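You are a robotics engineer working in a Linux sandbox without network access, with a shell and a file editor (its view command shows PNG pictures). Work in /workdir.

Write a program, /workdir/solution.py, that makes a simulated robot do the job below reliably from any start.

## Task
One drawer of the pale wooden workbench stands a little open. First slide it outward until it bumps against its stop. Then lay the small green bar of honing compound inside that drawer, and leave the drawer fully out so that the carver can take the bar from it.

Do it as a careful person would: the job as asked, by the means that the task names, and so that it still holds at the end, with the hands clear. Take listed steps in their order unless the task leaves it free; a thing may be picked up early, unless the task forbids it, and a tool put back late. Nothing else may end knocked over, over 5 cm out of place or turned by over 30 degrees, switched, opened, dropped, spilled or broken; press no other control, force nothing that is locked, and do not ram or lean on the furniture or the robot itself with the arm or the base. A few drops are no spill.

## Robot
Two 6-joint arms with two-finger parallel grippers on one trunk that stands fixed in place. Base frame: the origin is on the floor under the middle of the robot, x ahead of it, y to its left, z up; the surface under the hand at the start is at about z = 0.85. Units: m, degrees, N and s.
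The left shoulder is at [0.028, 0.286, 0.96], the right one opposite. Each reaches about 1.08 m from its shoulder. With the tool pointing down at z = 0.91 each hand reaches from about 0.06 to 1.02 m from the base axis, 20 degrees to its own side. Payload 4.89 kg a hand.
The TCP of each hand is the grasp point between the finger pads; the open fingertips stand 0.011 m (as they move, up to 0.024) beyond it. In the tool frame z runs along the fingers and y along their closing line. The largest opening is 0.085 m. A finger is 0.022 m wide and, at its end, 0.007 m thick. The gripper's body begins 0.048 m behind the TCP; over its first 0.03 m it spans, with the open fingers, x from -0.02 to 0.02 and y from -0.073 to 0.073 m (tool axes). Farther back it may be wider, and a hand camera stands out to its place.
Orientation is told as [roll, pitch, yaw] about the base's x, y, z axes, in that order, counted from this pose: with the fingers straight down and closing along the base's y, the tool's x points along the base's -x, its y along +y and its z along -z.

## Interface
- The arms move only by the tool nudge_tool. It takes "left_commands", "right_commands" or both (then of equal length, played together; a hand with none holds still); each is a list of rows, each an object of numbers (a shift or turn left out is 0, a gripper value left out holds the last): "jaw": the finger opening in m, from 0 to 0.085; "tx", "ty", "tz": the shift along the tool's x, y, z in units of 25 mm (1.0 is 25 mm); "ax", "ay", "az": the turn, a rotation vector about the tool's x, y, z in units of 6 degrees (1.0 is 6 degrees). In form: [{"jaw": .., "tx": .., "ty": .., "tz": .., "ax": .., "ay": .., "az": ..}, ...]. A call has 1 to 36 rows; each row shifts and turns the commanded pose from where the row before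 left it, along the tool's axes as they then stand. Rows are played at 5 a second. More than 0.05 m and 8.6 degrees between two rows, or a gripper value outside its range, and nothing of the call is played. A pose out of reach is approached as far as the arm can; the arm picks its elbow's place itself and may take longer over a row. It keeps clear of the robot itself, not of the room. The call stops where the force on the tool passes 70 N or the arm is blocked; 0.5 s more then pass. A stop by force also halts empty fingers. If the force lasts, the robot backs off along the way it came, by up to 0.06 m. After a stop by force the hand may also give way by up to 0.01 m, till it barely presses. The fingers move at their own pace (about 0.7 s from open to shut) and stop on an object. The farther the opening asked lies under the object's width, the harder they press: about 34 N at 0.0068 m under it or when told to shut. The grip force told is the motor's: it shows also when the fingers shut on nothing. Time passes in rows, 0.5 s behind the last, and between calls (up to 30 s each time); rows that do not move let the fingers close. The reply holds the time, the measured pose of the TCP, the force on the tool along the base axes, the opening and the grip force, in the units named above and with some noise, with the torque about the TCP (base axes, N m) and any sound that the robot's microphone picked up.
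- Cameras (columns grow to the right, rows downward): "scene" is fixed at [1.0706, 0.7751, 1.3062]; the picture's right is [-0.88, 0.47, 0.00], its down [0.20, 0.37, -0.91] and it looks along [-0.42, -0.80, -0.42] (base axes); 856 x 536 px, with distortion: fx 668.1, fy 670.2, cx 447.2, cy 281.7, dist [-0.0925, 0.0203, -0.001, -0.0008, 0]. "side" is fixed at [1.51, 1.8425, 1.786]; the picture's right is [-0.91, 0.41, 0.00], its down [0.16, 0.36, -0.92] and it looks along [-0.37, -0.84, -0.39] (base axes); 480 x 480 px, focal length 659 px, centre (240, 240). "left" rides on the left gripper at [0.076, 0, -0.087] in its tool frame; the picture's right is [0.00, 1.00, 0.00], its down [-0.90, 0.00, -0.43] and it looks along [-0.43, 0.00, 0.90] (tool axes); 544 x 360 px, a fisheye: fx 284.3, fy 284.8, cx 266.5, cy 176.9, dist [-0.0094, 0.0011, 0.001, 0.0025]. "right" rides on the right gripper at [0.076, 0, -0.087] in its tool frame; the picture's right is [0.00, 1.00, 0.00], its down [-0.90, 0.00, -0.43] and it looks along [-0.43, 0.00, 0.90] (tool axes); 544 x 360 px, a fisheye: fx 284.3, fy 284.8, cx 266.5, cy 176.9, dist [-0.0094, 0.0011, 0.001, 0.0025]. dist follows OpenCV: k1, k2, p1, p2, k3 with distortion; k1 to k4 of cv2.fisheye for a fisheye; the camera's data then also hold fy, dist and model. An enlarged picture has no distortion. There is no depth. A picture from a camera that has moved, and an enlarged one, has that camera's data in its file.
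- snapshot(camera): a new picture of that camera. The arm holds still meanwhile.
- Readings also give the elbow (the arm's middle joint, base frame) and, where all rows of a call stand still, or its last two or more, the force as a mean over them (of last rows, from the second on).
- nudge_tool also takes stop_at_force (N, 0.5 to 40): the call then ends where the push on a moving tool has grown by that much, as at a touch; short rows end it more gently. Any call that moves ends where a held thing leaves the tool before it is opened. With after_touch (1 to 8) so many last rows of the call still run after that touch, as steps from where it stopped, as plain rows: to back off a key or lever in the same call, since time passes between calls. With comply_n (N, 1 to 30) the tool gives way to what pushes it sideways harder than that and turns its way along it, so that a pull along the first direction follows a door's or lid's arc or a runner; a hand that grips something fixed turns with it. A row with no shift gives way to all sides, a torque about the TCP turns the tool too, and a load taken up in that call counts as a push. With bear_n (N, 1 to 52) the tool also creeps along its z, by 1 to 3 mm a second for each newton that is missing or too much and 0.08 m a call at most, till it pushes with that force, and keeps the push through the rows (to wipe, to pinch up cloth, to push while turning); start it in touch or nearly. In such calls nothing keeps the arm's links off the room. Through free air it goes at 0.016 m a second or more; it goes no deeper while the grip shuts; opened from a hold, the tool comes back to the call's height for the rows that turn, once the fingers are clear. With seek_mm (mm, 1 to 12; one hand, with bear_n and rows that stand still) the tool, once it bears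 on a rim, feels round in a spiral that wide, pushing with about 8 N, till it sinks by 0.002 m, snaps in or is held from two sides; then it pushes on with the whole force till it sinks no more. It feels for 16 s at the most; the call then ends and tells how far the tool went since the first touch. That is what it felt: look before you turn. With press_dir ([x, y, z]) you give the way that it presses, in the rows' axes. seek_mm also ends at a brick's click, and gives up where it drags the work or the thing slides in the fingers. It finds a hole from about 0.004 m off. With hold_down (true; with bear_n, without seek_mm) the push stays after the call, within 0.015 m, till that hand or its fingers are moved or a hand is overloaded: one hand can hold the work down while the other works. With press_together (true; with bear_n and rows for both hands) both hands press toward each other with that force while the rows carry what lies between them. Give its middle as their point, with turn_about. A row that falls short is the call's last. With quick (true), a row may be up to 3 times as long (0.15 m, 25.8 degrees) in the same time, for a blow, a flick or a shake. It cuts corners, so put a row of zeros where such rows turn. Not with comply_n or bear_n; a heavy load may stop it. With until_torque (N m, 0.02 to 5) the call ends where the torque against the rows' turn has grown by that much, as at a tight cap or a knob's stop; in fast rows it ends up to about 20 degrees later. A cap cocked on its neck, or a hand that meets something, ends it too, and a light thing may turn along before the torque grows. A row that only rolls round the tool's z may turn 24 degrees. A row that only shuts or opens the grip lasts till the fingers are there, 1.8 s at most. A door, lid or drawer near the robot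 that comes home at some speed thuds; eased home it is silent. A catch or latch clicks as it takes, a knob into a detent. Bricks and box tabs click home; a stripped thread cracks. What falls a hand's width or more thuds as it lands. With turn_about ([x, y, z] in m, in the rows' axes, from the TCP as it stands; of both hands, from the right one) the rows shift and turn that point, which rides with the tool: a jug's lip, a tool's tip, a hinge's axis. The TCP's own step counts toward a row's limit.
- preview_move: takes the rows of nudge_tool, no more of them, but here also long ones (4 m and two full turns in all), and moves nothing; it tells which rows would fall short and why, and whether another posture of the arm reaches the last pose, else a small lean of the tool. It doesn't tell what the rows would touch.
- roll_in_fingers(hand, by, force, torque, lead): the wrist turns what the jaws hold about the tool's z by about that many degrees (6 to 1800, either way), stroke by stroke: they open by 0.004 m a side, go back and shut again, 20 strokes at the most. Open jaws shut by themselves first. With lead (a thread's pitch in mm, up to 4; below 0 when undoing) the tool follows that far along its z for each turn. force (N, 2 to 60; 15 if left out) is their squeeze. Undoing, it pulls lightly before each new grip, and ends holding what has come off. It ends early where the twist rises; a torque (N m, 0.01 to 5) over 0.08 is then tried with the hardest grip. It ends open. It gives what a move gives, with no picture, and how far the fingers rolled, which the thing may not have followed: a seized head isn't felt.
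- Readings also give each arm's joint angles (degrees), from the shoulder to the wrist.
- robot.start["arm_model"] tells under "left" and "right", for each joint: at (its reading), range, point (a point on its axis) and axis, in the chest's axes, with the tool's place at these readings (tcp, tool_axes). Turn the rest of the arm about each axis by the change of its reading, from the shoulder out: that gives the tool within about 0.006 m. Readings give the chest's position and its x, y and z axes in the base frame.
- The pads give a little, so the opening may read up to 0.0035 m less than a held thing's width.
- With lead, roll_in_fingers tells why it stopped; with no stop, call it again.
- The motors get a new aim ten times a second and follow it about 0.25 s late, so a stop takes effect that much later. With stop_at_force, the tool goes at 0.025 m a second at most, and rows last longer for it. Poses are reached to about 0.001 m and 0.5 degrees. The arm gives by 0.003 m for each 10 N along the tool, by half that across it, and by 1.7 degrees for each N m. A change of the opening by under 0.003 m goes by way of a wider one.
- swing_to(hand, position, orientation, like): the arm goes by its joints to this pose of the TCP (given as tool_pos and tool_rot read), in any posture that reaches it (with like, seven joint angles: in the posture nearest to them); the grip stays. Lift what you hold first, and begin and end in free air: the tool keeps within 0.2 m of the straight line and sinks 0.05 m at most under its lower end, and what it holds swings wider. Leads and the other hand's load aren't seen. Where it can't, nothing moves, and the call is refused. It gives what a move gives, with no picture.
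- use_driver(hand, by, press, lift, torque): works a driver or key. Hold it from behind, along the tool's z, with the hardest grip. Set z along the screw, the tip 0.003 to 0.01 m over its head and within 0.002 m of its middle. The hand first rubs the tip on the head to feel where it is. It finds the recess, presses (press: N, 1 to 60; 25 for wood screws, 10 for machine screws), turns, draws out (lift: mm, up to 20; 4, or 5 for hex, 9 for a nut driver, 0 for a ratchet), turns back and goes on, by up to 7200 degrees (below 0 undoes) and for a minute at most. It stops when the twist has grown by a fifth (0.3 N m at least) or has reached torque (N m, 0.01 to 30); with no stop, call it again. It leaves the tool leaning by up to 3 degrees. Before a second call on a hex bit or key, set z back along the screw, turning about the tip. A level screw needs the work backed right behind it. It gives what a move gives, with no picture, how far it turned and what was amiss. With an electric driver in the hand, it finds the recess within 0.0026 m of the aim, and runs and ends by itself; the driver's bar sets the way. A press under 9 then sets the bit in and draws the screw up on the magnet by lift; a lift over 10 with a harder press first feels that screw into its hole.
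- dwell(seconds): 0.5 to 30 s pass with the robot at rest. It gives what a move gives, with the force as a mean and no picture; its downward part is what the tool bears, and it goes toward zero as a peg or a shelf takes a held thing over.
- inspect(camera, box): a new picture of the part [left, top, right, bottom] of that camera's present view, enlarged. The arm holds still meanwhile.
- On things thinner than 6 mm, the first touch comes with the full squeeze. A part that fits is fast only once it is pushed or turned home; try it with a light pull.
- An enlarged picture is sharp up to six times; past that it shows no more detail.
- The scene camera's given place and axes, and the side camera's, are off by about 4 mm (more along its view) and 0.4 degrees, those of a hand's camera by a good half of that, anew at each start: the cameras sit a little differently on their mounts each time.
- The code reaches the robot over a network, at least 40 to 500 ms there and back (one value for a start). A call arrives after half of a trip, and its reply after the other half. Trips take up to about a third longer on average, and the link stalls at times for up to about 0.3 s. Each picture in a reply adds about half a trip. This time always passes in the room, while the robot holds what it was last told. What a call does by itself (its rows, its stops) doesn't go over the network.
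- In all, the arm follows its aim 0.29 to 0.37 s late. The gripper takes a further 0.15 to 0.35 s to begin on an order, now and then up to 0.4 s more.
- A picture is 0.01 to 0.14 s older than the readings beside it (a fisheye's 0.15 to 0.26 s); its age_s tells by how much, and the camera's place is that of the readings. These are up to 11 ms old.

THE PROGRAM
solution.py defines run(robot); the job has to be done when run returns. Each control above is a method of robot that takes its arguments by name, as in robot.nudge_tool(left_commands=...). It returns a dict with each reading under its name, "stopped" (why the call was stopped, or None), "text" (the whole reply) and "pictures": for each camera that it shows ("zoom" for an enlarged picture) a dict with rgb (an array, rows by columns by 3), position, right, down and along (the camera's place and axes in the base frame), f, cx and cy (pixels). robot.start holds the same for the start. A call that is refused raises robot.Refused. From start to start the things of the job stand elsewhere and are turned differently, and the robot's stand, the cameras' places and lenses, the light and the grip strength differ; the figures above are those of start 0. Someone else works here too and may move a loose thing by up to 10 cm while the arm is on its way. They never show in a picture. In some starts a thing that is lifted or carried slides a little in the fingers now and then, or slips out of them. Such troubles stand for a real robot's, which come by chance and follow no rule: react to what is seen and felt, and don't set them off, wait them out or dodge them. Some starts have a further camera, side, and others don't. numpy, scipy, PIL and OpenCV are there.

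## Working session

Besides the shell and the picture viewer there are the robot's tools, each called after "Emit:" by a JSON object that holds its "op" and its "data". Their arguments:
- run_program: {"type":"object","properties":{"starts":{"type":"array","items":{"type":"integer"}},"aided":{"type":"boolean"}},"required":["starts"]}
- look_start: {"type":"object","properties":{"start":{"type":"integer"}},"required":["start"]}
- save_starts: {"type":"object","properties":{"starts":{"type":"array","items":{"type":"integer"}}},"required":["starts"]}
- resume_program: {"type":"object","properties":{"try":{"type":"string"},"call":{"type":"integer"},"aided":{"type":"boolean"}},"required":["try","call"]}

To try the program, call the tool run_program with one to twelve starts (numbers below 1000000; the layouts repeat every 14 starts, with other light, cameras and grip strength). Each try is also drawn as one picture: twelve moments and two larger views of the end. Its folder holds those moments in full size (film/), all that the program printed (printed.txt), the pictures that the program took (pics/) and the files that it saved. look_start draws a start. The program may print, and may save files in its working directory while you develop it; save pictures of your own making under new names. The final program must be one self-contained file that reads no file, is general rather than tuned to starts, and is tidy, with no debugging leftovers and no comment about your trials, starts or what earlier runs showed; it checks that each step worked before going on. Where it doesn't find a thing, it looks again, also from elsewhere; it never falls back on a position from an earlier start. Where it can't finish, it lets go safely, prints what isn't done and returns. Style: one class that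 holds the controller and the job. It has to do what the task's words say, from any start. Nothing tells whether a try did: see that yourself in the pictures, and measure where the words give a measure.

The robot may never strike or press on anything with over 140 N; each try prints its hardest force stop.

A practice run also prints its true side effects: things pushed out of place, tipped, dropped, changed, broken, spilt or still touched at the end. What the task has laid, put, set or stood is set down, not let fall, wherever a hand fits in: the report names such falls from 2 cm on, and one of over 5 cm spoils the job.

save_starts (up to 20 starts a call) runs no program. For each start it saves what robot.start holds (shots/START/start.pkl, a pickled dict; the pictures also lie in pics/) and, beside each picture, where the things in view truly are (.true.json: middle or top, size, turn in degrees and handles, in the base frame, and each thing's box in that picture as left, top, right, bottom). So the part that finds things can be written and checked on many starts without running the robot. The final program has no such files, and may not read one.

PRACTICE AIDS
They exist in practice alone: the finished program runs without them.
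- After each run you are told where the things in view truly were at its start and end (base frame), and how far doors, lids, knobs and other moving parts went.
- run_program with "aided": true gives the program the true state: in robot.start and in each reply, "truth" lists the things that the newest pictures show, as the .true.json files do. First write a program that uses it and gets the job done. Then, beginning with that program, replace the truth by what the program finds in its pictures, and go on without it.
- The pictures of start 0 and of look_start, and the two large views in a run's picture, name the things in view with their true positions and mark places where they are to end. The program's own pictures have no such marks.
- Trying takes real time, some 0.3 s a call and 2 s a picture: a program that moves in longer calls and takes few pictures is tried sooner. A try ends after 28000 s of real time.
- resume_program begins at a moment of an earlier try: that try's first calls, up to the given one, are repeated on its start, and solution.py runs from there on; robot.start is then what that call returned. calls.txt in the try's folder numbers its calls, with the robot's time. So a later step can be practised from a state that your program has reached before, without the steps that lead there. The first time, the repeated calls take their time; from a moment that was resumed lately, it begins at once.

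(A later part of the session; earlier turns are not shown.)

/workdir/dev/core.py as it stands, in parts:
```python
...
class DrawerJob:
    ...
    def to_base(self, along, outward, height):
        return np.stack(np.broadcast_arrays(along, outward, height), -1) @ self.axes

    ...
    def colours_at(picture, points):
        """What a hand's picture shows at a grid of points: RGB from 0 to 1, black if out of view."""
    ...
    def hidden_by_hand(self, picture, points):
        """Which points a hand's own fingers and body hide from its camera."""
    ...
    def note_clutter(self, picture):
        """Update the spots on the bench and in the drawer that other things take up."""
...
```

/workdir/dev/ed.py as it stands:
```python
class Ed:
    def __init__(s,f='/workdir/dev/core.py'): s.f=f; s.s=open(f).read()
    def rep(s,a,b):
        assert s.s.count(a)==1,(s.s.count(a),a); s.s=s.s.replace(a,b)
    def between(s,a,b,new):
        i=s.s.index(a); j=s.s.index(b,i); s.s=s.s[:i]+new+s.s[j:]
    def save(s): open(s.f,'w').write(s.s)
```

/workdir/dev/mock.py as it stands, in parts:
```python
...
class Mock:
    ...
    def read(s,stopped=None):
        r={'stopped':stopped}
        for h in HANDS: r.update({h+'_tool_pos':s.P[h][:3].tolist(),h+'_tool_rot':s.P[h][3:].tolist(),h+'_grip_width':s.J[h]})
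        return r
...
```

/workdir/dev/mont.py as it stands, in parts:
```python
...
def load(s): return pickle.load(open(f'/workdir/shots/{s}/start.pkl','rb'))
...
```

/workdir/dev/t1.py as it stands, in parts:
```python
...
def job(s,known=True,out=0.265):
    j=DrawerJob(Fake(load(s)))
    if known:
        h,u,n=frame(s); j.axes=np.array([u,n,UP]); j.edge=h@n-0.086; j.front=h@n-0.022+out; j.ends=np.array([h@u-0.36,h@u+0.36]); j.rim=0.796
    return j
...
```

```bash
cd /workdir/dev; cat cl.py; echo ------; cat cl3.py; echo -----; cat cl3.txt | head -50; echo ----; cat dbg.py
```

```text
import sys,pickle; sys.path.insert(0,'.')
from t1 import *
def vis(f):
    p,st=pickle.load(open(f,'rb')); j=job(0)
    for k,v in st.items(): setattr(j,k,v)
    j.clutter=np.zeros((0,3)); j.note_clutter(p)
    a,o=np.meshgrid(np.arange(-0.36,0.7,0.0025)+np.mean(j.ends),np.arange(-0.62,0.33,0.0025)+j.edge)
    im=(255*j.colours_at(p,j.to_base(a,o,np.where(o<j.edge,0.85,j.drawer_floor)))).astype(np.uint8)[...,::-1].copy()
    for c in j.clutter: cv2.circle(im,(int((c[0]-a[0,0])/0.0025),int((c[1]-o[0,0])/0.0025)),1,(255,0,255),-1)
    cv2.putText(im,f.split('start')[1],(3,14),0,.45,(255,255,255)); return im
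ims=[vis('../runs/'+f+'.pkl') for f in sys.argv[1:]]
while len(ims)%3: ims.append(0*ims[0])
cv2.imwrite('a.png',np.vstack([np.hstack(ims[i:i+3]) for i in range(0,len(ims),3)]))
------
import sys,pickle,glob; sys.path.insert(0,'.')
from t1 import *
j=job(0); n=0
for f in sorted(glob.glob('../runs/0[01][0-9]_*/s*_[lr]*.pkl')):
    if int(f.split('/')[2][:3])<9: continue
    p,st=pickle.load(open(f,'rb'))
    if st['edge'] is None or st['front']-st['edge']<0.3 or p['jaw']==0.064 or 0.062<p['jaw']<0.08: continue
    for k,v in st.items(): setattr(j,k,v)
    j.clutter=np.zeros((0,3)); j.note_clutter(p); c=j.clutter-[np.mean(j.ends),j.edge,0]; n+=1
    b=c[(c[:,2]>.8)&(c[:,1]>-.42)&(c[:,0]<.41)]; d=c[(c[:,2]<.8)&((np.abs(c[:,0])>.085)|(c[:,1]>.2))]
    if len(b)+len(d): print(f[8:-4],round(p['jaw'],2),'bench',len(b),b.mean(0)[:2].round(2) if len(b) else '','drawer',len(d),d.mean(0)[:2].round(2) if len(d) else '')
print(n)
-----
009_start102/s08_right 0.09 bench 1 [ 0.4  -0.17] drawer 0 
009_start105/s09_right 0.03 bench 27 [ 0.07 -0.2 ] drawer 0 
009_start111/s10_right 0.03 bench 4 [ 0.06 -0.16] drawer 0 
010_start5002/s08_right 0.09 bench 0  drawer 4 [-0.3   0.24]
010_start5005/s10_right 0.03 bench 3 [ 0.09 -0.21] drawer 0 
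010_start5011/s10_right 0.03 bench 6 [ 0.05 -0.13] drawer 0 
011_start0/s07_right 0.09 bench 0  drawer 2 [-0.19  0.22]
011_start2/s11_right 0.09 bench 0  drawer 2 [0.17 0.25]
011_start5/s11_right 0.09 bench 34 [ 0.19 -0.18] drawer 0 
011_start5/s14_right 0.09 bench 334 [ 0.27 -0.17] drawer 0 
012_start16/s08_right 0.09 bench 27 [ 0.29 -0.07] drawer 0 
012_start16/s11_right 0.08 bench 46 [ 0.06 -0.13] drawer 0 
012_start16/s13_right 0.03 bench 4 [-0.22 -0.11] drawer 0 
012_start18/s07_right 0.09 bench 0  drawer 4 [-0.29  0.24]
012_start18/s10_right 0.09 bench 0  drawer 1 [-0.24  0.24]
012_start18/s13_right 0.09 bench 0  drawer 4 [-0.3   0.25]
012_start21/s09_right 0.03 bench 39 [ 0.07 -0.2 ] drawer 0 
013_start0/s07_right 0.09 bench 0  drawer 2 [-0.19  0.22]
013_start13/s12_right 0.03 bench 14 [ 0.05 -0.18] drawer 0 
013_start6/s11_right 0.03 bench 12 [-0.23 -0.11] drawer 0 
013_start6/s15_right 0.03 bench 0  drawer 9 [-0.22  0.12]
013_start7/s20_right 0.03 bench 21 [ 0.07 -0.21] drawer 0 
014_start30/s17_right 0.03 bench 0  drawer 9 [0.09 0.14]
014_start32/s08_right 0.09 bench 0  drawer 2 [-0.27  0.2 ]
014_start33/s12_right 0.03 bench 4 [-0.08 -0.13] drawer 0 
014_start35/s12_right 0.03 bench 10 [ 0.1  -0.24] drawer 0 
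014_start39/s15_right 0.09 bench 2 [ 0.17 -0.42] drawer 0 
014_start39/s17_right 0.03 bench 21 [ 0.08 -0.35] drawer 0 
014_start39/s19_right 0.09 bench 24 [ 0.08 -0.35] drawer 0 
014_start41/s13_right 0.03 bench 14 [ 0.06 -0.17] drawer 0 
410
----


import pickle as _pk, time as _time
_log=open('log.txt','w')
def _w(*a): print(*a,file=_log,flush=True)
def _fmt(v):
    if isinstance(v,np.ndarray): return str(np.round(v,4).tolist())
    if isinstance(v,dict): return 'pic' if 'rgb' in v else '{'+', '.join(f'{k}:{_fmt(x)}' for k,x in v.items())+'}'
    if isinstance(v,(list,tuple)): return '('+', '.join(map(_fmt,v))+')'
    if isinstance(v,float): return f'{v:.4f}'
    return str(v)
def _wrap(name):
    f=getattr(DrawerJob,name)
    def g(self,*a,**k):
        t=_time.process_time(); r=f(self,*a,**k); _w(name,_fmt(a),'->',_fmt(r),'cpu %.1f'%(_time.process_time()-t)); return r
    setattr(DrawerJob,name,g)
for _n in ['front_in','gap_edge','bar_in','plan_grip','plan_carry','hook_place','examine_edge']: _wrap(_n)
_play=DrawerJob.play
def _p(self,hand,rows,**k):
    r=_play(self,hand,rows,**k); R=self.readings
    extra=[s for s in R['text'].split('\n') if not s.startswith(('left_','right_','chest','t:','stops so')) and 'joints allow' not in s and 'as much as was asked' not in s]
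    _w('  t',R['t'],hand,len(rows),k or '',_fmt(self.pose(hand)),'w',self.width(hand),'F',R[hand+'_wrist_force'],'TOUCH' if r and 'as much as' in r else '',extra or '')
    return r
DrawerJob.play=_p
_snap=DrawerJob.snapshot; _n=[0]
def _s(self,c):
    p=_snap(self,c); _n[0]+=1
    _pk.dump((p,{k:getattr(self,k) for k in('axes','edge','front','ends','rim','clutter')}),open(f's{_n[0]:02d}_{c}.pkl','wb')); _w('snap',_n[0],c); return p
DrawerJob.snapshot=_s
_note=DrawerJob.note_clutter
def _nc(self,p):
    _note(self,p); c=self.clutter
    for lev in (True,False):
        k=c[(c[:,2]>0.8)==lev]
        if len(k): _w('clutter',len(k),_fmt(k.min(0)-[np.mean(self.ends),self.edge,0]),_fmt(k.max(0)-[np.mean(self.ends),self.edge,0]))
DrawerJob.note_clutter=_nc
_suc=DrawerJob.succeeds
def _su(self,step):
    r=_suc(self,step); _w('STEP',step.__name__,r); return r
DrawerJob.succeeds=_su
```

```bash
cd /workdir/dev; python cl.py 011_start5/s14_right 012_start16/s11_right 012_start21/s09_right 014_start39/s08_right 014_start39/s11_right 014_start39/s12_right; ls ../runs | tail -30
```

```text
012_start17
012_start18
012_start19
012_start21
012_start22
012_start23
012_start25
012_start26
012_start27
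013_start0
013_start1
013_start10
013_start13
013_start2
013_start3
013_start4
013_start5
013_start6
013_start7
013_start9
014_start29
014_start30
014_start32
014_start33
014_start35
014_start36
014_start37
014_start39
014_start40
014_start41
```

View /workdir/dev/a.png

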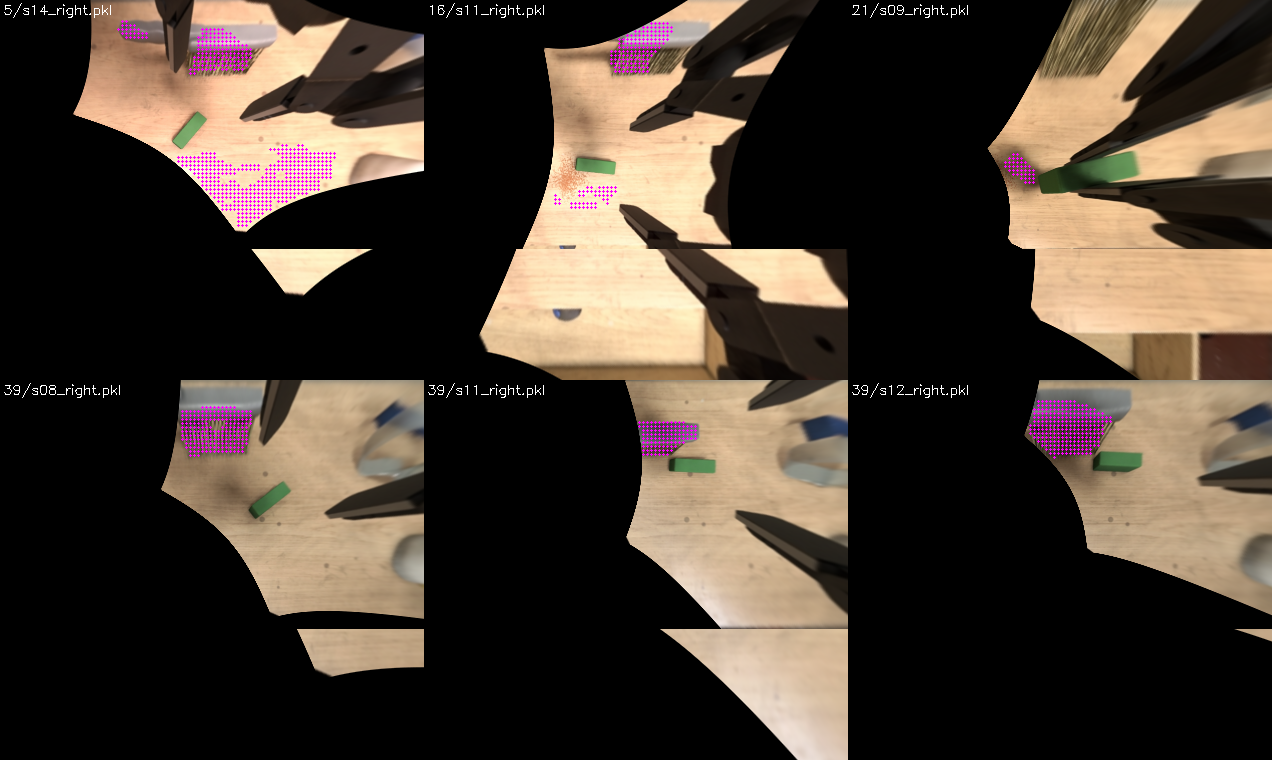

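```bash
cd /workdir/dev; cat > cl4.py <<'EOF'
import sys,pickle; sys.path.insert(0,'.')
from t1 import *
def stats(f):
    p,st=pickle.load(open('../runs/'+f+'.pkl','rb')); j=job(0)
    for k,v in st.items(): setattr(j,k,v)
    j.clutter=np.zeros((0,3)); j.note_clutter(p)
    cell=.005; along,outward,height=j.axes@p['position']; offsets=np.arange(-.45,.45,cell)
    for level,inside in ((0.85,j.over_bench),(j.drawer_floor,j.over_drawer)):
        grid=j.to_base(along+offsets[:,None],outward+offsets,level); rgb=j.colours_at(p,grid)
        seen=inside(grid,.015)&rgb.any(-1)&~j.hidden_by_hand(p,grid)&(np.hypot(offsets[:,None],offsets)<2*(height-level))
        if level<.8:
            share=(height-.85)/(height-level); seen&=outward+share*offsets>j.edge+.005
        if seen.sum()<200: continue
        tone=np.log(cv2.blur(rgb,(3,3))+.01); t=tone-np.median(tone[seen],0)
        c=j.clutter[np.abs(j.clutter[:,2]-level)<.02]
        rel=c-[np.mean(j.ends),j.edge,0]
        false=((rel[:,1]>-.42)&(rel[:,0]<.41)) if level>.8 else ((np.abs(rel[:,0])>.085)|(rel[:,1]>.2))
        for name,m in (('false',false),('true',~false)):
            if not m.any(): continue
            i=np.round((c[m,:2]-[along,outward]-offsets[0])/cell).astype(int)
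            r,g,b=t[i[:,0],i[:,1]].T
            print(f,round(level,2),name,m.sum(),'g',np.percentile(g,[5,50,95]).round(2),'b-r',np.percentile(b-r,[5,50,95]).round(2),'ol',np.percentile(.8*g-r,[5,50,95]).round(2),'g-r',np.percentile(g-r,[5,50,95]).round(2))
for f in sys.argv[1:]: stats(f)
EOF
python cl4.py $(cut -d' ' -f1 cl3.txt | grep start) 014_start39/s08_right 014_start39/s11_right 014_start39/s12_right 014_start30/s12_right
```

```text
009_start102/s08_right 0.85 false 1 g [-0.36 -0.36 -0.36] b-r [0.1 0.1 0.1] ol [0.12 0.12 0.12] g-r [0.05 0.05 0.05]
009_start102/s08_right 0.85 true 11 g [0.28 0.32 0.37] b-r [0.29 0.31 0.32] ol [0.08 0.08 0.08] g-r [0.14 0.15 0.16]
009_start105/s09_right 0.85 false 27 g [-1.05 -0.79 -0.69] b-r [-0.17 -0.09 -0.06] ol [0.11 0.12 0.14] g-r [-0.08 -0.04 -0.03]
009_start111/s10_right 0.85 false 4 g [-0.86 -0.8  -0.73] b-r [-0.12 -0.09 -0.08] ol [0.11 0.11 0.12] g-r [-0.06 -0.05 -0.04]
010_start5002/s08_right 0.69 false 4 g [-3.83 -2.89 -1.61] b-r [-0.03  0.19  0.39] ol [0.3  0.56 0.82] g-r [-0.04 -0.    0.05]
010_start5002/s08_right 0.69 true 34 g [-1.25 -0.73 -0.44] b-r [0.1  0.29 0.62] ol [0.14 0.24 0.39] g-r [0.03 0.09 0.18]
010_start5005/s10_right 0.85 false 3 g [-0.8  -0.79 -0.74] b-r [-0.12 -0.12 -0.11] ol [0.11 0.11 0.12] g-r [-0.05 -0.04 -0.04]
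010_start5011/s10_right 0.85 false 6 g [-0.95 -0.87 -0.83] b-r [-0.16 -0.15 -0.13] ol [0.1  0.11 0.13] g-r [-0.07 -0.06 -0.06]
011_start0/s07_right 0.85 true 55 g [-0.78 -0.55 -0.4 ] b-r [-0.04  0.02  0.06] ol [0.12 0.18 0.21] g-r [0.03 0.06 0.08]
011_start0/s07_right 0.69 false 2 g [-2.48 -2.09 -1.71] b-r [-0.04 -0.02 -0.01] ol [0.33 0.39 0.46] g-r [-0.04 -0.03 -0.01]
011_start0/s07_right 0.69 true 10 g [-0.62 -0.47 -0.24] b-r [0.24 0.31 0.55] ol [0.14 0.2  0.27] g-r [0.07 0.1  0.17]
011_start2/s11_right 0.85 true 187 g [-0.87 -0.57 -0.06] b-r [-0.09 -0.03  0.38] ol [0.13 0.2  0.23] g-r [0.03 0.07 0.18]
011_start2/s11_right 0.69 false 2 g [-3.64 -2.63 -1.61] b-r [0.   0.07 0.13] ol [0.32 0.53 0.74] g-r [-0.    0.    0.01]
011_start5/s11_right 0.85 false 34 g [0.19 0.2  0.23] b-r [0.17 0.22 0.28] ol [0.12 0.13 0.15] g-r [0.16 0.17 0.2 ]
011_start5/s11_right 0.85 true 108 g [-0.9  -0.68  0.21] b-r [-0.12 -0.01  0.28] ol [0.12 0.17 0.25] g-r [0.   0.04 0.17]
011_start5/s14_right 0.85 false 334 g [0.17 0.2  0.23] b-r [0.15 0.18 0.23] ol [0.12 0.14 0.16] g-r [0.15 0.18 0.21]
011_start5/s14_right 0.85 true 211 g [-0.84 -0.54  0.23] b-r [-0.13  0.16  0.34] ol [0.13 0.16 0.22] g-r [0.   0.11 0.21]
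012_start16/s08_right 0.85 false 27 g [0.18 0.19 0.2 ] b-r [0.26 0.28 0.32] ol [0.11 0.12 0.13] g-r [0.15 0.16 0.17]
012_start16/s08_right 0.85 true 119 g [-1.2  -0.8  -0.29] b-r [-0.24  0.22  0.35] ol [0.13 0.21 0.29] g-r [-0.04  0.09  0.15]
012_start16/s11_right 0.85 false 46 g [0.2  0.2  0.23] b-r [0.18 0.19 0.24] ol [0.11 0.12 0.14] g-r [0.15 0.16 0.19]
012_start16/s11_right 0.85 true 131 g [-0.99 -0.58 -0.02] b-r [-0.15  0.1   0.36] ol [0.15 0.19 0.22] g-r [0.01 0.07 0.18]
012_start16/s13_right 0.85 false 4 g [-0.8  -0.75 -0.72] b-r [-0.09 -0.08 -0.07] ol [0.11 0.11 0.12] g-r [-0.04 -0.04 -0.03]
012_start18/s07_right 0.69 false 4 g [-3.79 -2.09 -0.69] b-r [-0.05 -0.03  0.01] ol [0.13 0.39 0.72] g-r [-0.04 -0.03 -0.01]
012_start18/s07_right 0.69 true 37 g [-1.42 -0.74 -0.36] b-r [0.1  0.28 0.53] ol [0.11 0.24 0.39] g-r [0.02 0.09 0.15]
012_start18/s10_right 0.69 false 1 g [-1.81 -1.81 -1.81] b-r [-0.03 -0.03 -0.03] ol [0.35 0.35 0.35] g-r [-0.02 -0.02 -0.02]
012_start18/s10_right 0.69 true 36 g [-1.37 -0.79 -0.56] b-r [0.08 0.28 0.6 ] ol [0.15 0.25 0.38] g-r [0.01 0.09 0.17]
012_start18/s13_right 0.69 false 4 g [-3.7  -2.2  -0.77] b-r [-0.05 -0.03 -0.  ] ol [0.14 0.43 0.74] g-r [-0.02 -0.01 -0.  ]
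012_start18/s13_right 0.69 true 36 g [-1.41 -0.76 -0.37] b-r [0.14 0.29 0.58] ol [0.12 0.25 0.39] g-r [0.03 0.09 0.17]
012_start21/s09_right 0.85 false 39 g [-1.   -0.8  -0.67] b-r [-0.15 -0.09 -0.06] ol [0.11 0.13 0.15] g-r [-0.06 -0.03 -0.02]
013_start0/s07_right 0.85 true 54 g [-0.72 -0.52 -0.38] b-r [-0.03  0.02  0.06] ol [0.12 0.17 0.2 ] g-r [0.03 0.07 0.08]
013_start0/s07_right 0.69 false 2 g [-3.01 -2.6  -2.19] b-r [-0.03  0.01  0.05] ol [0.4  0.49 0.58] g-r [-0.03 -0.03 -0.02]
013_start0/s07_right 0.69 true 10 g [-0.63 -0.47 -0.24] b-r [0.26 0.32 0.55] ol [0.15 0.2  0.28] g-r [0.08 0.11 0.18]
013_start13/s12_right 0.85 false 14 g [-1.11 -1.03 -0.9 ] b-r [-0.22 -0.19 -0.14] ol [0.08 0.12 0.13] g-r [-0.12 -0.09 -0.06]
013_start6/s11_right 0.85 false 12 g [-0.83 -0.78 -0.65] b-r [-0.12 -0.07 -0.05] ol [0.1  0.11 0.13] g-r [-0.05 -0.03 -0.02]
013_start6/s11_right 0.69 true 2 g [-1.57 -1.54 -1.51] b-r [-0.22 -0.19 -0.17] ol [0.25 0.26 0.26] g-r [-0.05 -0.05 -0.05]
013_start6/s15_right 0.69 false 9 g [-0.82 -0.73 -0.64] b-r [-0.13 -0.09 -0.08] ol [0.09 0.1  0.11] g-r [-0.06 -0.04 -0.03]
013_start7/s20_right 0.85 false 21 g [-0.85 -0.7  -0.63] b-r [-0.1  -0.07 -0.05] ol [0.1  0.11 0.13] g-r [-0.04 -0.03 -0.02]
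014_start30/s17_right 0.69 false 9 g [-1.   -0.65 -0.45] b-r [0.12 0.23 0.37] ol [0.13 0.19 0.29] g-r [0.03 0.07 0.09]
014_start30/s17_right 0.69 true 46 g [-1.78 -1.01 -0.51] b-r [-0.11  0.26  0.72] ol [0.16 0.28 0.38] g-r [-0.06  0.06  0.22]
014_start32/s08_right 0.69 false 2 g [-3.13 -1.95 -0.77] b-r [-0.05 -0.03 -0.01] ol [0.14 0.34 0.54] g-r [-0.09 -0.05 -0.02]
014_start32/s08_right 0.69 true 36 g [-1.21 -0.61 -0.33] b-r [0.13 0.3  0.54] ol [0.14 0.22 0.35] g-r [0.03 0.09 0.16]
014_start33/s12_right 0.85 false 4 g [-0.63 -0.61 -0.61] b-r [-0.05 -0.04 -0.03] ol [0.11 0.11 0.11] g-r [-0.02 -0.01 -0.01]
014_start33/s12_right 0.69 true 48 g [-1.75 -0.77 -0.47] b-r [-0.06  0.26  0.65] ol [0.14 0.25 0.41] g-r [-0.05  0.07  0.19]
014_start35/s12_right 0.85 false 10 g [-0.93 -0.84 -0.75] b-r [-0.13 -0.1  -0.08] ol [0.12 0.13 0.14] g-r [-0.04 -0.04 -0.03]
014_start39/s15_right 0.85 false 2 g [-0.66 -0.62 -0.59] b-r [0.18 0.24 0.31] ol [0.19 0.22 0.24] g-r [0.06 0.09 0.12]
014_start39/s15_right 0.85 true 143 g [-1.22 -0.8  -0.25] b-r [-0.17  0.    0.36] ol [0.14 0.24 0.29] g-r [0.01 0.07 0.16]
014_start39/s17_right 0.85 false 21 g [-0.86 -0.75 -0.47] b-r [0.02 0.18 0.25] ol [0.1  0.21 0.27] g-r [-0.01  0.06  0.11]
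014_start39/s19_right 0.85 false 24 g [-0.6  -0.51 -0.35] b-r [0.1  0.3  0.38] ol [0.12 0.23 0.27] g-r [0.03 0.12 0.16]
014_start39/s19_right 0.85 true 12 g [-0.92 -0.71 -0.52] b-r [-0.11 -0.1  -0.03] ol [0.11 0.16 0.2 ] g-r [-0.02  0.02  0.07]
014_start41/s13_right 0.85 false 14 g [-0.7  -0.58 -0.41] b-r [-0.02  0.09  0.22] ol [0.1  0.13 0.16] g-r [-0.03  0.01  0.07]
014_start39/s08_right 0.85 true 191 g [-0.88 -0.57 -0.34] b-r [-0.05  0.    0.35] ol [0.13 0.18 0.23] g-r [0.02 0.06 0.15]
014_start39/s11_right 0.85 true 104 g [-0.95 -0.68 -0.35] b-r [-0.1   0.28  0.37] ol [0.13 0.23 0.31] g-r [-0.    0.12  0.16]
014_start39/s12_right 0.85 true 226 g [-1.05 -0.71 -0.27] b-r [-0.2  -0.04  0.35] ol [0.11 0.17 0.21] g-r [-0.04  0.01  0.14]
014_start30/s12_right 0.85 true 138 g [-1.18 -0.79 -0.28] b-r [-0.23  0.25  0.35] ol [0.15 0.22 0.29] g-r [-0.03  0.11  0.15]
```

```bash
cd /workdir/dev; cat > e6.py <<'EOF'
from ed import Ed
e=Ed()
e.rep('''            dark, cold, olive = green < -1.0, blue - red > 0.28, 0.8 * green - red > 0.11
            other = (seen & (dark | cold | olive)).astype(np.uint8)
''','''            grey = (blue - red > 0.28) & (rgb[..., 0] < 0.97)
            olive = (green < -0.3) & (green - red > 0.01)
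            other = (seen & (grey | olive | (green < -1.15))).astype(np.uint8)
''')
e.save()
EOF
python e6.py; grep -n "olive" core.py; head -20 t1.py; python cl3.py > cl3.txt; cat cl3.txt; python cl.py 011_start5/s14_right 012_start16/s11_right 012_start21/s09_right 014_start39/s08_right 014_start39/s11_right 014_start39/s12_right 014_start30/s12_right 011_start0/s07_right 011_start2/s11_right
```

```text
451:            olive = (green < -0.3) & (green - red > 0.01)
452:            other = (seen & (grey | olive | (green < -1.15))).astype(np.uint8)
import sys,time; sys.path.insert(0,'.')
from core import *
from col import S,frame,load,truth
class Fake:
    Refused=ValueError
    def __init__(s,d): s.start=d
def job(s,known=True,out=0.265):
    j=DrawerJob(Fake(load(s)))
    if known:
        h,u,n=frame(s); j.axes=np.array([u,n,UP]); j.edge=h@n-0.086; j.front=h@n-0.022+out; j.ends=np.array([h@u-0.36,h@u+0.36]); j.rim=0.796
    return j
if __name__=='__main__':
  for s in S:
    j=job(s,False); h,u,n=frame(s); P=j.robot.start['pictures']; t=time.time()
    E=[(c,o,e) for c in HANDS for o,e in j.wood_edges(P[c])]; E.sort(key=lambda x:-np.linalg.norm(x[2][1]-x[2][0]))
    txt=' | '.join('%s %.1f n%.3f u%.2f..%.2f'%(c[0],j.wrapped(j.heading(o)-j.heading(n)),(e.mean(0)-h)@n+0.022,*((e-h)@u)) for c,o,e in E[:2])
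    j=job(s); b=truth(s)['honing compound bar']; r=''
    for c in ('scene','side'):
        f=j.bar_in(P[c]) if c in P else None
        r+=' %s:'%c+('None' if f is None else '%.0fmm %.0fd m%.1f'%(1e3*np.linalg.norm(f['foot'][:2]-b['centre'][:2]),j.wrapped(f['heading']-b['yaw'],180),1e3*f['misfit']))
009_start102/s08_right 0.09 bench 3 [ 0.4  -0.19] drawer 0 
010_start5002/s08_right 0.09 bench 0  drawer 4 [-0.3   0.24]
011_start2/s11_right 0.09 bench 0  drawer 2 [0.17 0.25]
012_start18/s07_right 0.09 bench 0  drawer 1 [-0.29  0.25]
014_start30/s17_right 0.03 bench 0  drawer 10 [0.09 0.14]
014_start39/s15_right 0.09 bench 2 [ 0.17 -0.42] drawer 0 
014_start39/s17_right 0.03 bench 18 [ 0.08 -0.36] drawer 0 
014_start39/s19_right 0.09 bench 24 [ 0.08 -0.35] drawer 0 
014_start40/s09_right 0.09 bench 1 [ 0.41 -0.18] drawer 0 
014_start41/s10_right 0.09 bench 0  drawer 4 [0.01 0.23]
014_start41/s13_right 0.03 bench 11 [ 0.06 -0.16] drawer 0 
410
```

View /workdir/dev/a.png

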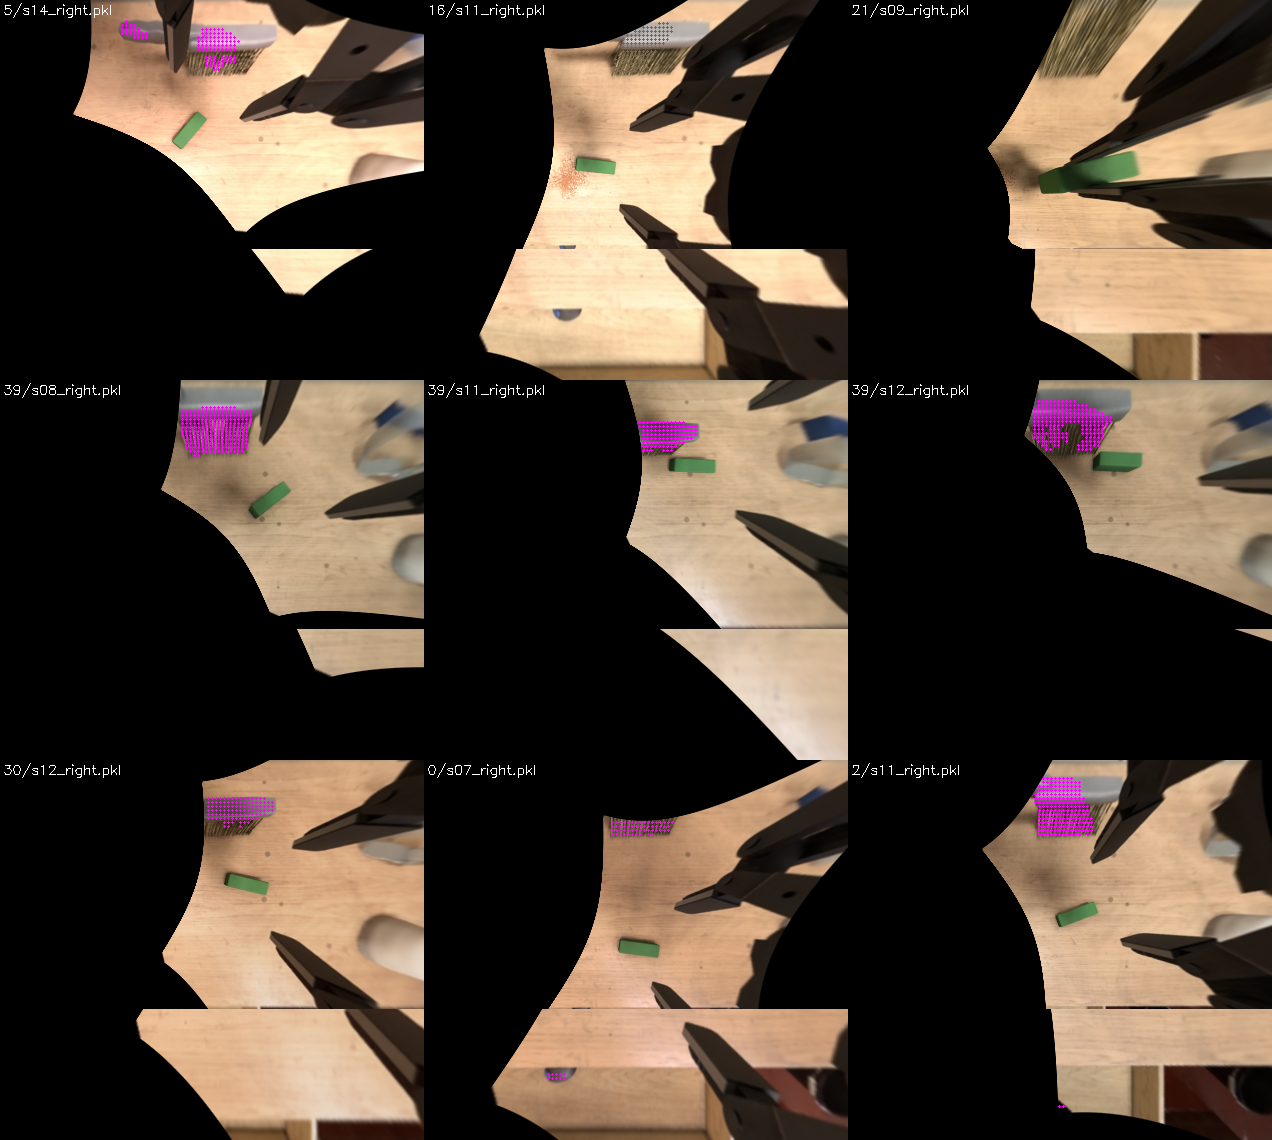

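```bash
cd /workdir/dev; sed -i 's/olive = (green < -0.3) \& (green - red > 0.01)/olive = (green < -0.3) \& (0.9 * green - red > 0.06)/' core.py; grep -n "olive =" core.py; python cl3.py > cl3.txt; cat cl3.txt; python cl.py 011_start5/s14_right 014_start41/s13_right 012_start21/s09_right 014_start39/s17_right 014_start39/s11_right 014_start39/s12_right 014_start30/s12_right 014_start30/s17_right 014_start39/s19_right
```

```text
451:            olive = (green < -0.3) & (0.9 * green - red > 0.06)
009_start102/s08_right 0.09 bench 2 [ 0.4  -0.18] drawer 0 
010_start5002/s08_right 0.09 bench 0  drawer 4 [-0.3   0.24]
011_start0/s07_right 0.09 bench 0  drawer 2 [-0.19  0.22]
011_start2/s11_right 0.09 bench 0  drawer 2 [0.17 0.25]
012_start18/s07_right 0.09 bench 0  drawer 2 [-0.29  0.25]
013_start0/s07_right 0.09 bench 0  drawer 2 [-0.19  0.22]
014_start30/s17_right 0.03 bench 0  drawer 10 [0.09 0.14]
014_start39/s15_right 0.09 bench 2 [ 0.17 -0.42] drawer 0 
014_start39/s17_right 0.03 bench 19 [ 0.08 -0.36] drawer 0 
014_start39/s19_right 0.09 bench 24 [ 0.08 -0.35] drawer 0 
014_start41/s13_right 0.03 bench 13 [ 0.06 -0.17] drawer 0 
410
```

View /workdir/dev/a.png

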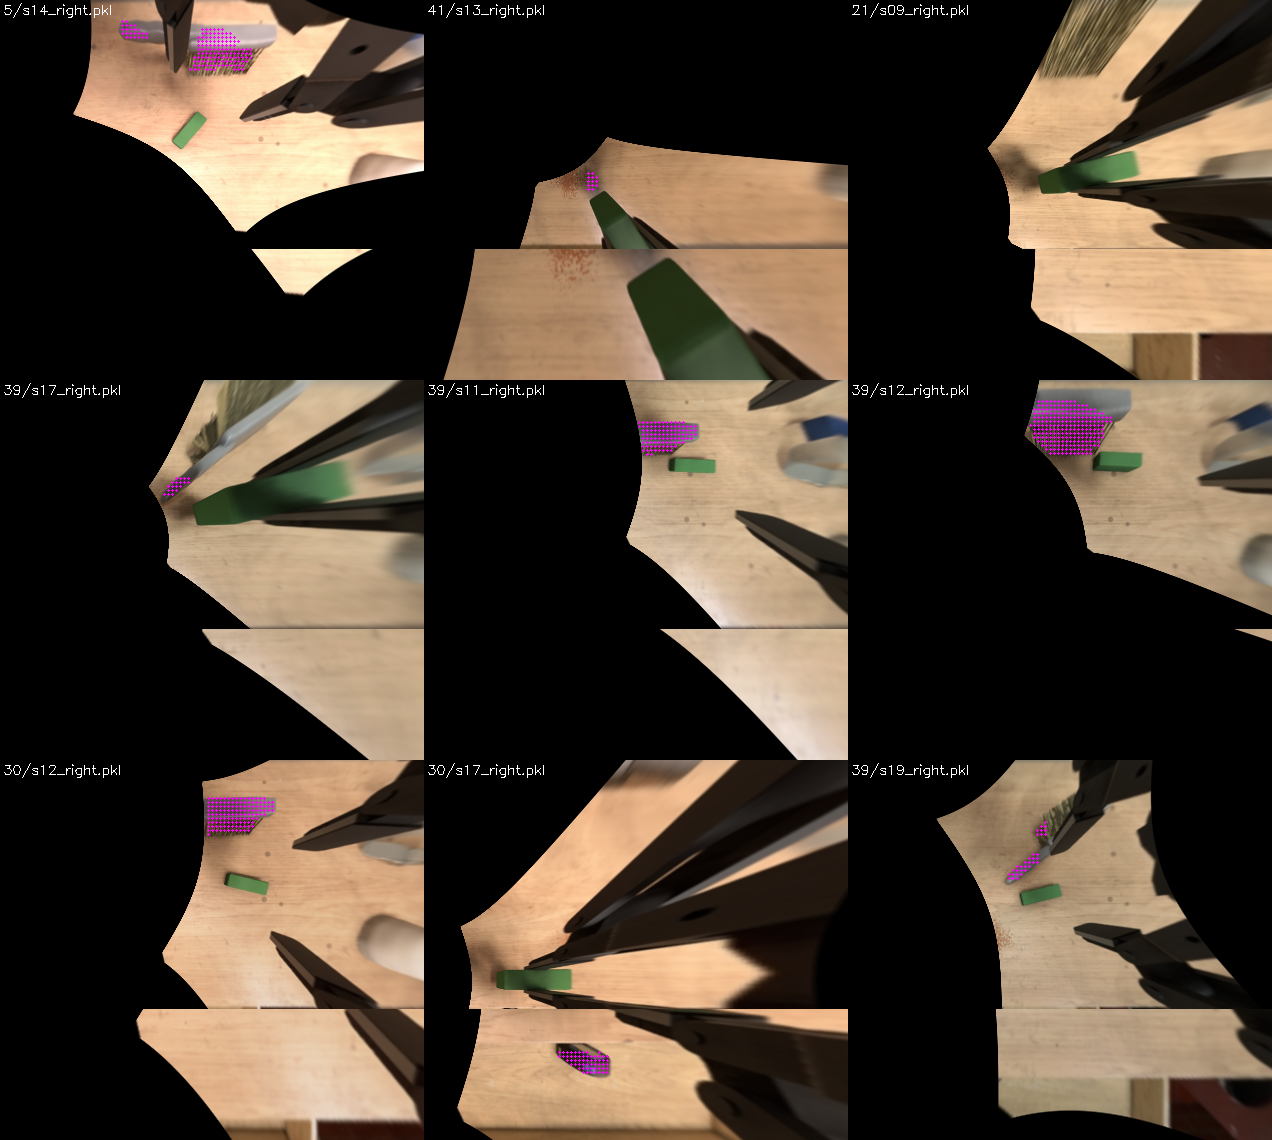

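```bash
cd /workdir/dev; nproc; time OMP_NUM_THREADS=1 timeout 560 python mock.py 90,135,180,225 6 2>&1 | tail -100
```

```text
2
90 0 c=[ 0.73 -0.11] OK  calls 39 gap 0.22 [] []
90 1 c=[ 0.81 -0.28] OK  calls 43 gap 0.22 [] []
90 2 c=[ 0.82 -0.16] OK  calls 40 gap 0.24 [] []
90 3 c=[ 0.8  -0.23] OK  calls 60 gap 0.25 [] []
90 4 c=[ 0.75 -0.34] OK  calls 38 gap 0.21 [] []
90 5 c=[ 0.75 -0.21] OK  calls 54 gap 0.22 [] []
135 0 c=[0.73 0.05] OK  calls 38 gap 0.20 [] []
135 1 c=[ 0.79 -0.38] OK  calls 41 gap 0.41 [] []
135 2 c=[0.73 0.01] OK  calls 57 gap 0.14 [] []
135 3 c=[ 0.8  -0.33] OK  calls 56 gap 0.21 [] []
135 4 c=[ 0.76 -0.19] OK  calls 59 gap 0.18 [] []
135 5 c=[ 0.79 -0.33] OK  calls 55 gap 0.23 [] []
180 0 c=[0.72 0.29] OK  calls 39 gap 0.12 [] []
180 1 c=[ 0.63 -0.34] OK  calls 39 gap 0.07 [] []
180 2 c=[ 0.68 -0.38] OK  calls 40 gap 0.12 [] []
180 3 c=[0.54 0.29] OK  calls 41 gap 0.06 [] []
180 4 c=[ 0.81 -0.34] OK  calls 44 gap 0.34 [] []
180 5 c=[ 0.63 -0.23] OK  calls 42 gap 0.11 [] []
225 0 c=[0.78 0.08] OK  calls 40 gap 0.27 [] []
225 1 c=[0.83 0.17] OK  calls 42 gap 0.24 [] []
225 2 c=[0.76 0.22] OK  calls 41 gap 0.16 [] []
225 3 c=[0.79 0.24] OK  calls 40 gap 0.38 [] []
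225 4 c=[0.75 0.2 ] OK  calls 42 gap 0.17 [] []
225 5 c=[0.84 0.03] OK  calls 39 gap 0.33 [] []
real	2m54.558s
user	5m18.678s
sys	0m22.297s
```

```bash
cd /workdir/dev; cat core.py dbg.py > ../solution.py; python -c "import ast;ast.parse(open('../solution.py').read())"; cat fault3.py; cat ev.py
```

```text
import os as _os
_rng=np.random.default_rng(int.from_bytes(_os.urandom(4),'little'))
_F={'slips':0,'stale':None,'left':None}
MOVE,SLIPS=True,0
def _relocate(self):
    self.pick_bar(); hand,foot=self.load; start=self.pose(hand)
    old=start[:3]+Rotation.from_euler('z',start[5],degrees=True).apply(foot)
    for _ in range(300):
        d=_rng.uniform(0.1-_*0.0002,0.1)*self.direction(np.array((90 if old[1]-self.edge>-0.13 else -100 if old[1]-self.edge<-0.25 else 0)+_rng.uniform(-1,1)*(20+_/4))); yaw=start[5]+_rng.uniform(-60,60)
        if not self.over_bench(old+d,0.02): continue
        for pitch in (start[4],):
            down=np.r_[old+d-Rotation.from_euler('z',yaw,degrees=True).apply(foot),start[3],pitch,yaw]
            over=self.shifted(down,0.03*UP)
            if self.is_free(hand,[start,over,down],0.06,0.0): break
        else: continue
        self.move(hand,over,0.12); self.feel(hand,self.shifted(down,-0.01*UP),4.0); self.let_go(); self.park(hand)
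        print('TEST moved bar from',old[:2].round(3),'to',(old+d)[:2].round(3),'turned',round(yaw-start[5]))
        _F['stale']={'foot':old,'heading':start[5],'misfit':0.0}; self.clutter=self.clutter[self.clutter[:,2]<0.8]
        return
_stow=DrawerJob.stow_bar; _first=[True]
def _st(self):
    if _first[0]:
        _first[0]=False
        if MOVE: _relocate(self)
        _F['slips']=SLIPS; _F['left']=_rng.integers(0,48)
    _stow(self)
DrawerJob.stow_bar=_st
_fb=DrawerJob.find_bar
def _f(self):
    b,_F['stale']=_F['stale'],None
    return b or _fb(self)
DrawerJob.find_bar=_f
_pl=DrawerJob.play
def _pp(self,hand,rows,**k):
    if _F['slips'] and self.load is not None and self.load[0]==hand and 'tx' in rows[0]:
        if _F['left']<len(rows):
            n=int(_F['left']); _F['slips']-=1; _F['left']=_rng.integers(0,30)
            rest=rows[n:n+3]
            if _pl(self,hand,rows[:n]+[{**rest[0],'jaw':0.04}]+rest[1:]+[{},{}],**k) : pass
            print('TEST slip at',self.pose(hand).round(3))
            _pl(self,hand,[{},{},{}]); _pl(self,hand,[{'jaw':0.0}])
            return 'the held thing left the tool'
        _F['left']-=len(rows)
    return _pl(self,hand,rows,**k)
DrawerJob.play=_pp
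import sys,glob,re
for d in sorted(glob.glob(f'/workdir/runs/{sys.argv[1]}_*'),key=lambda x:int(x.split('start')[-1])):
    L=open(d+'/log.txt').read().split('\n'); print('==',d.split('/')[-1])
    seen=set()
    for l in L:
        m=re.search(r"\[['\"].*",l)
        if m:
            k=m.group(0)
            if k not in seen: print('    ',l[:22],k[:260]); seen.add(k)
        if l.startswith('plan_grip'): print('    grip',re.sub(r'(\.\d\d\d)\d',r'\1',l[16:])[:150])
        if l.startswith('STEP') and 'False' in l: print('    ',l)
```

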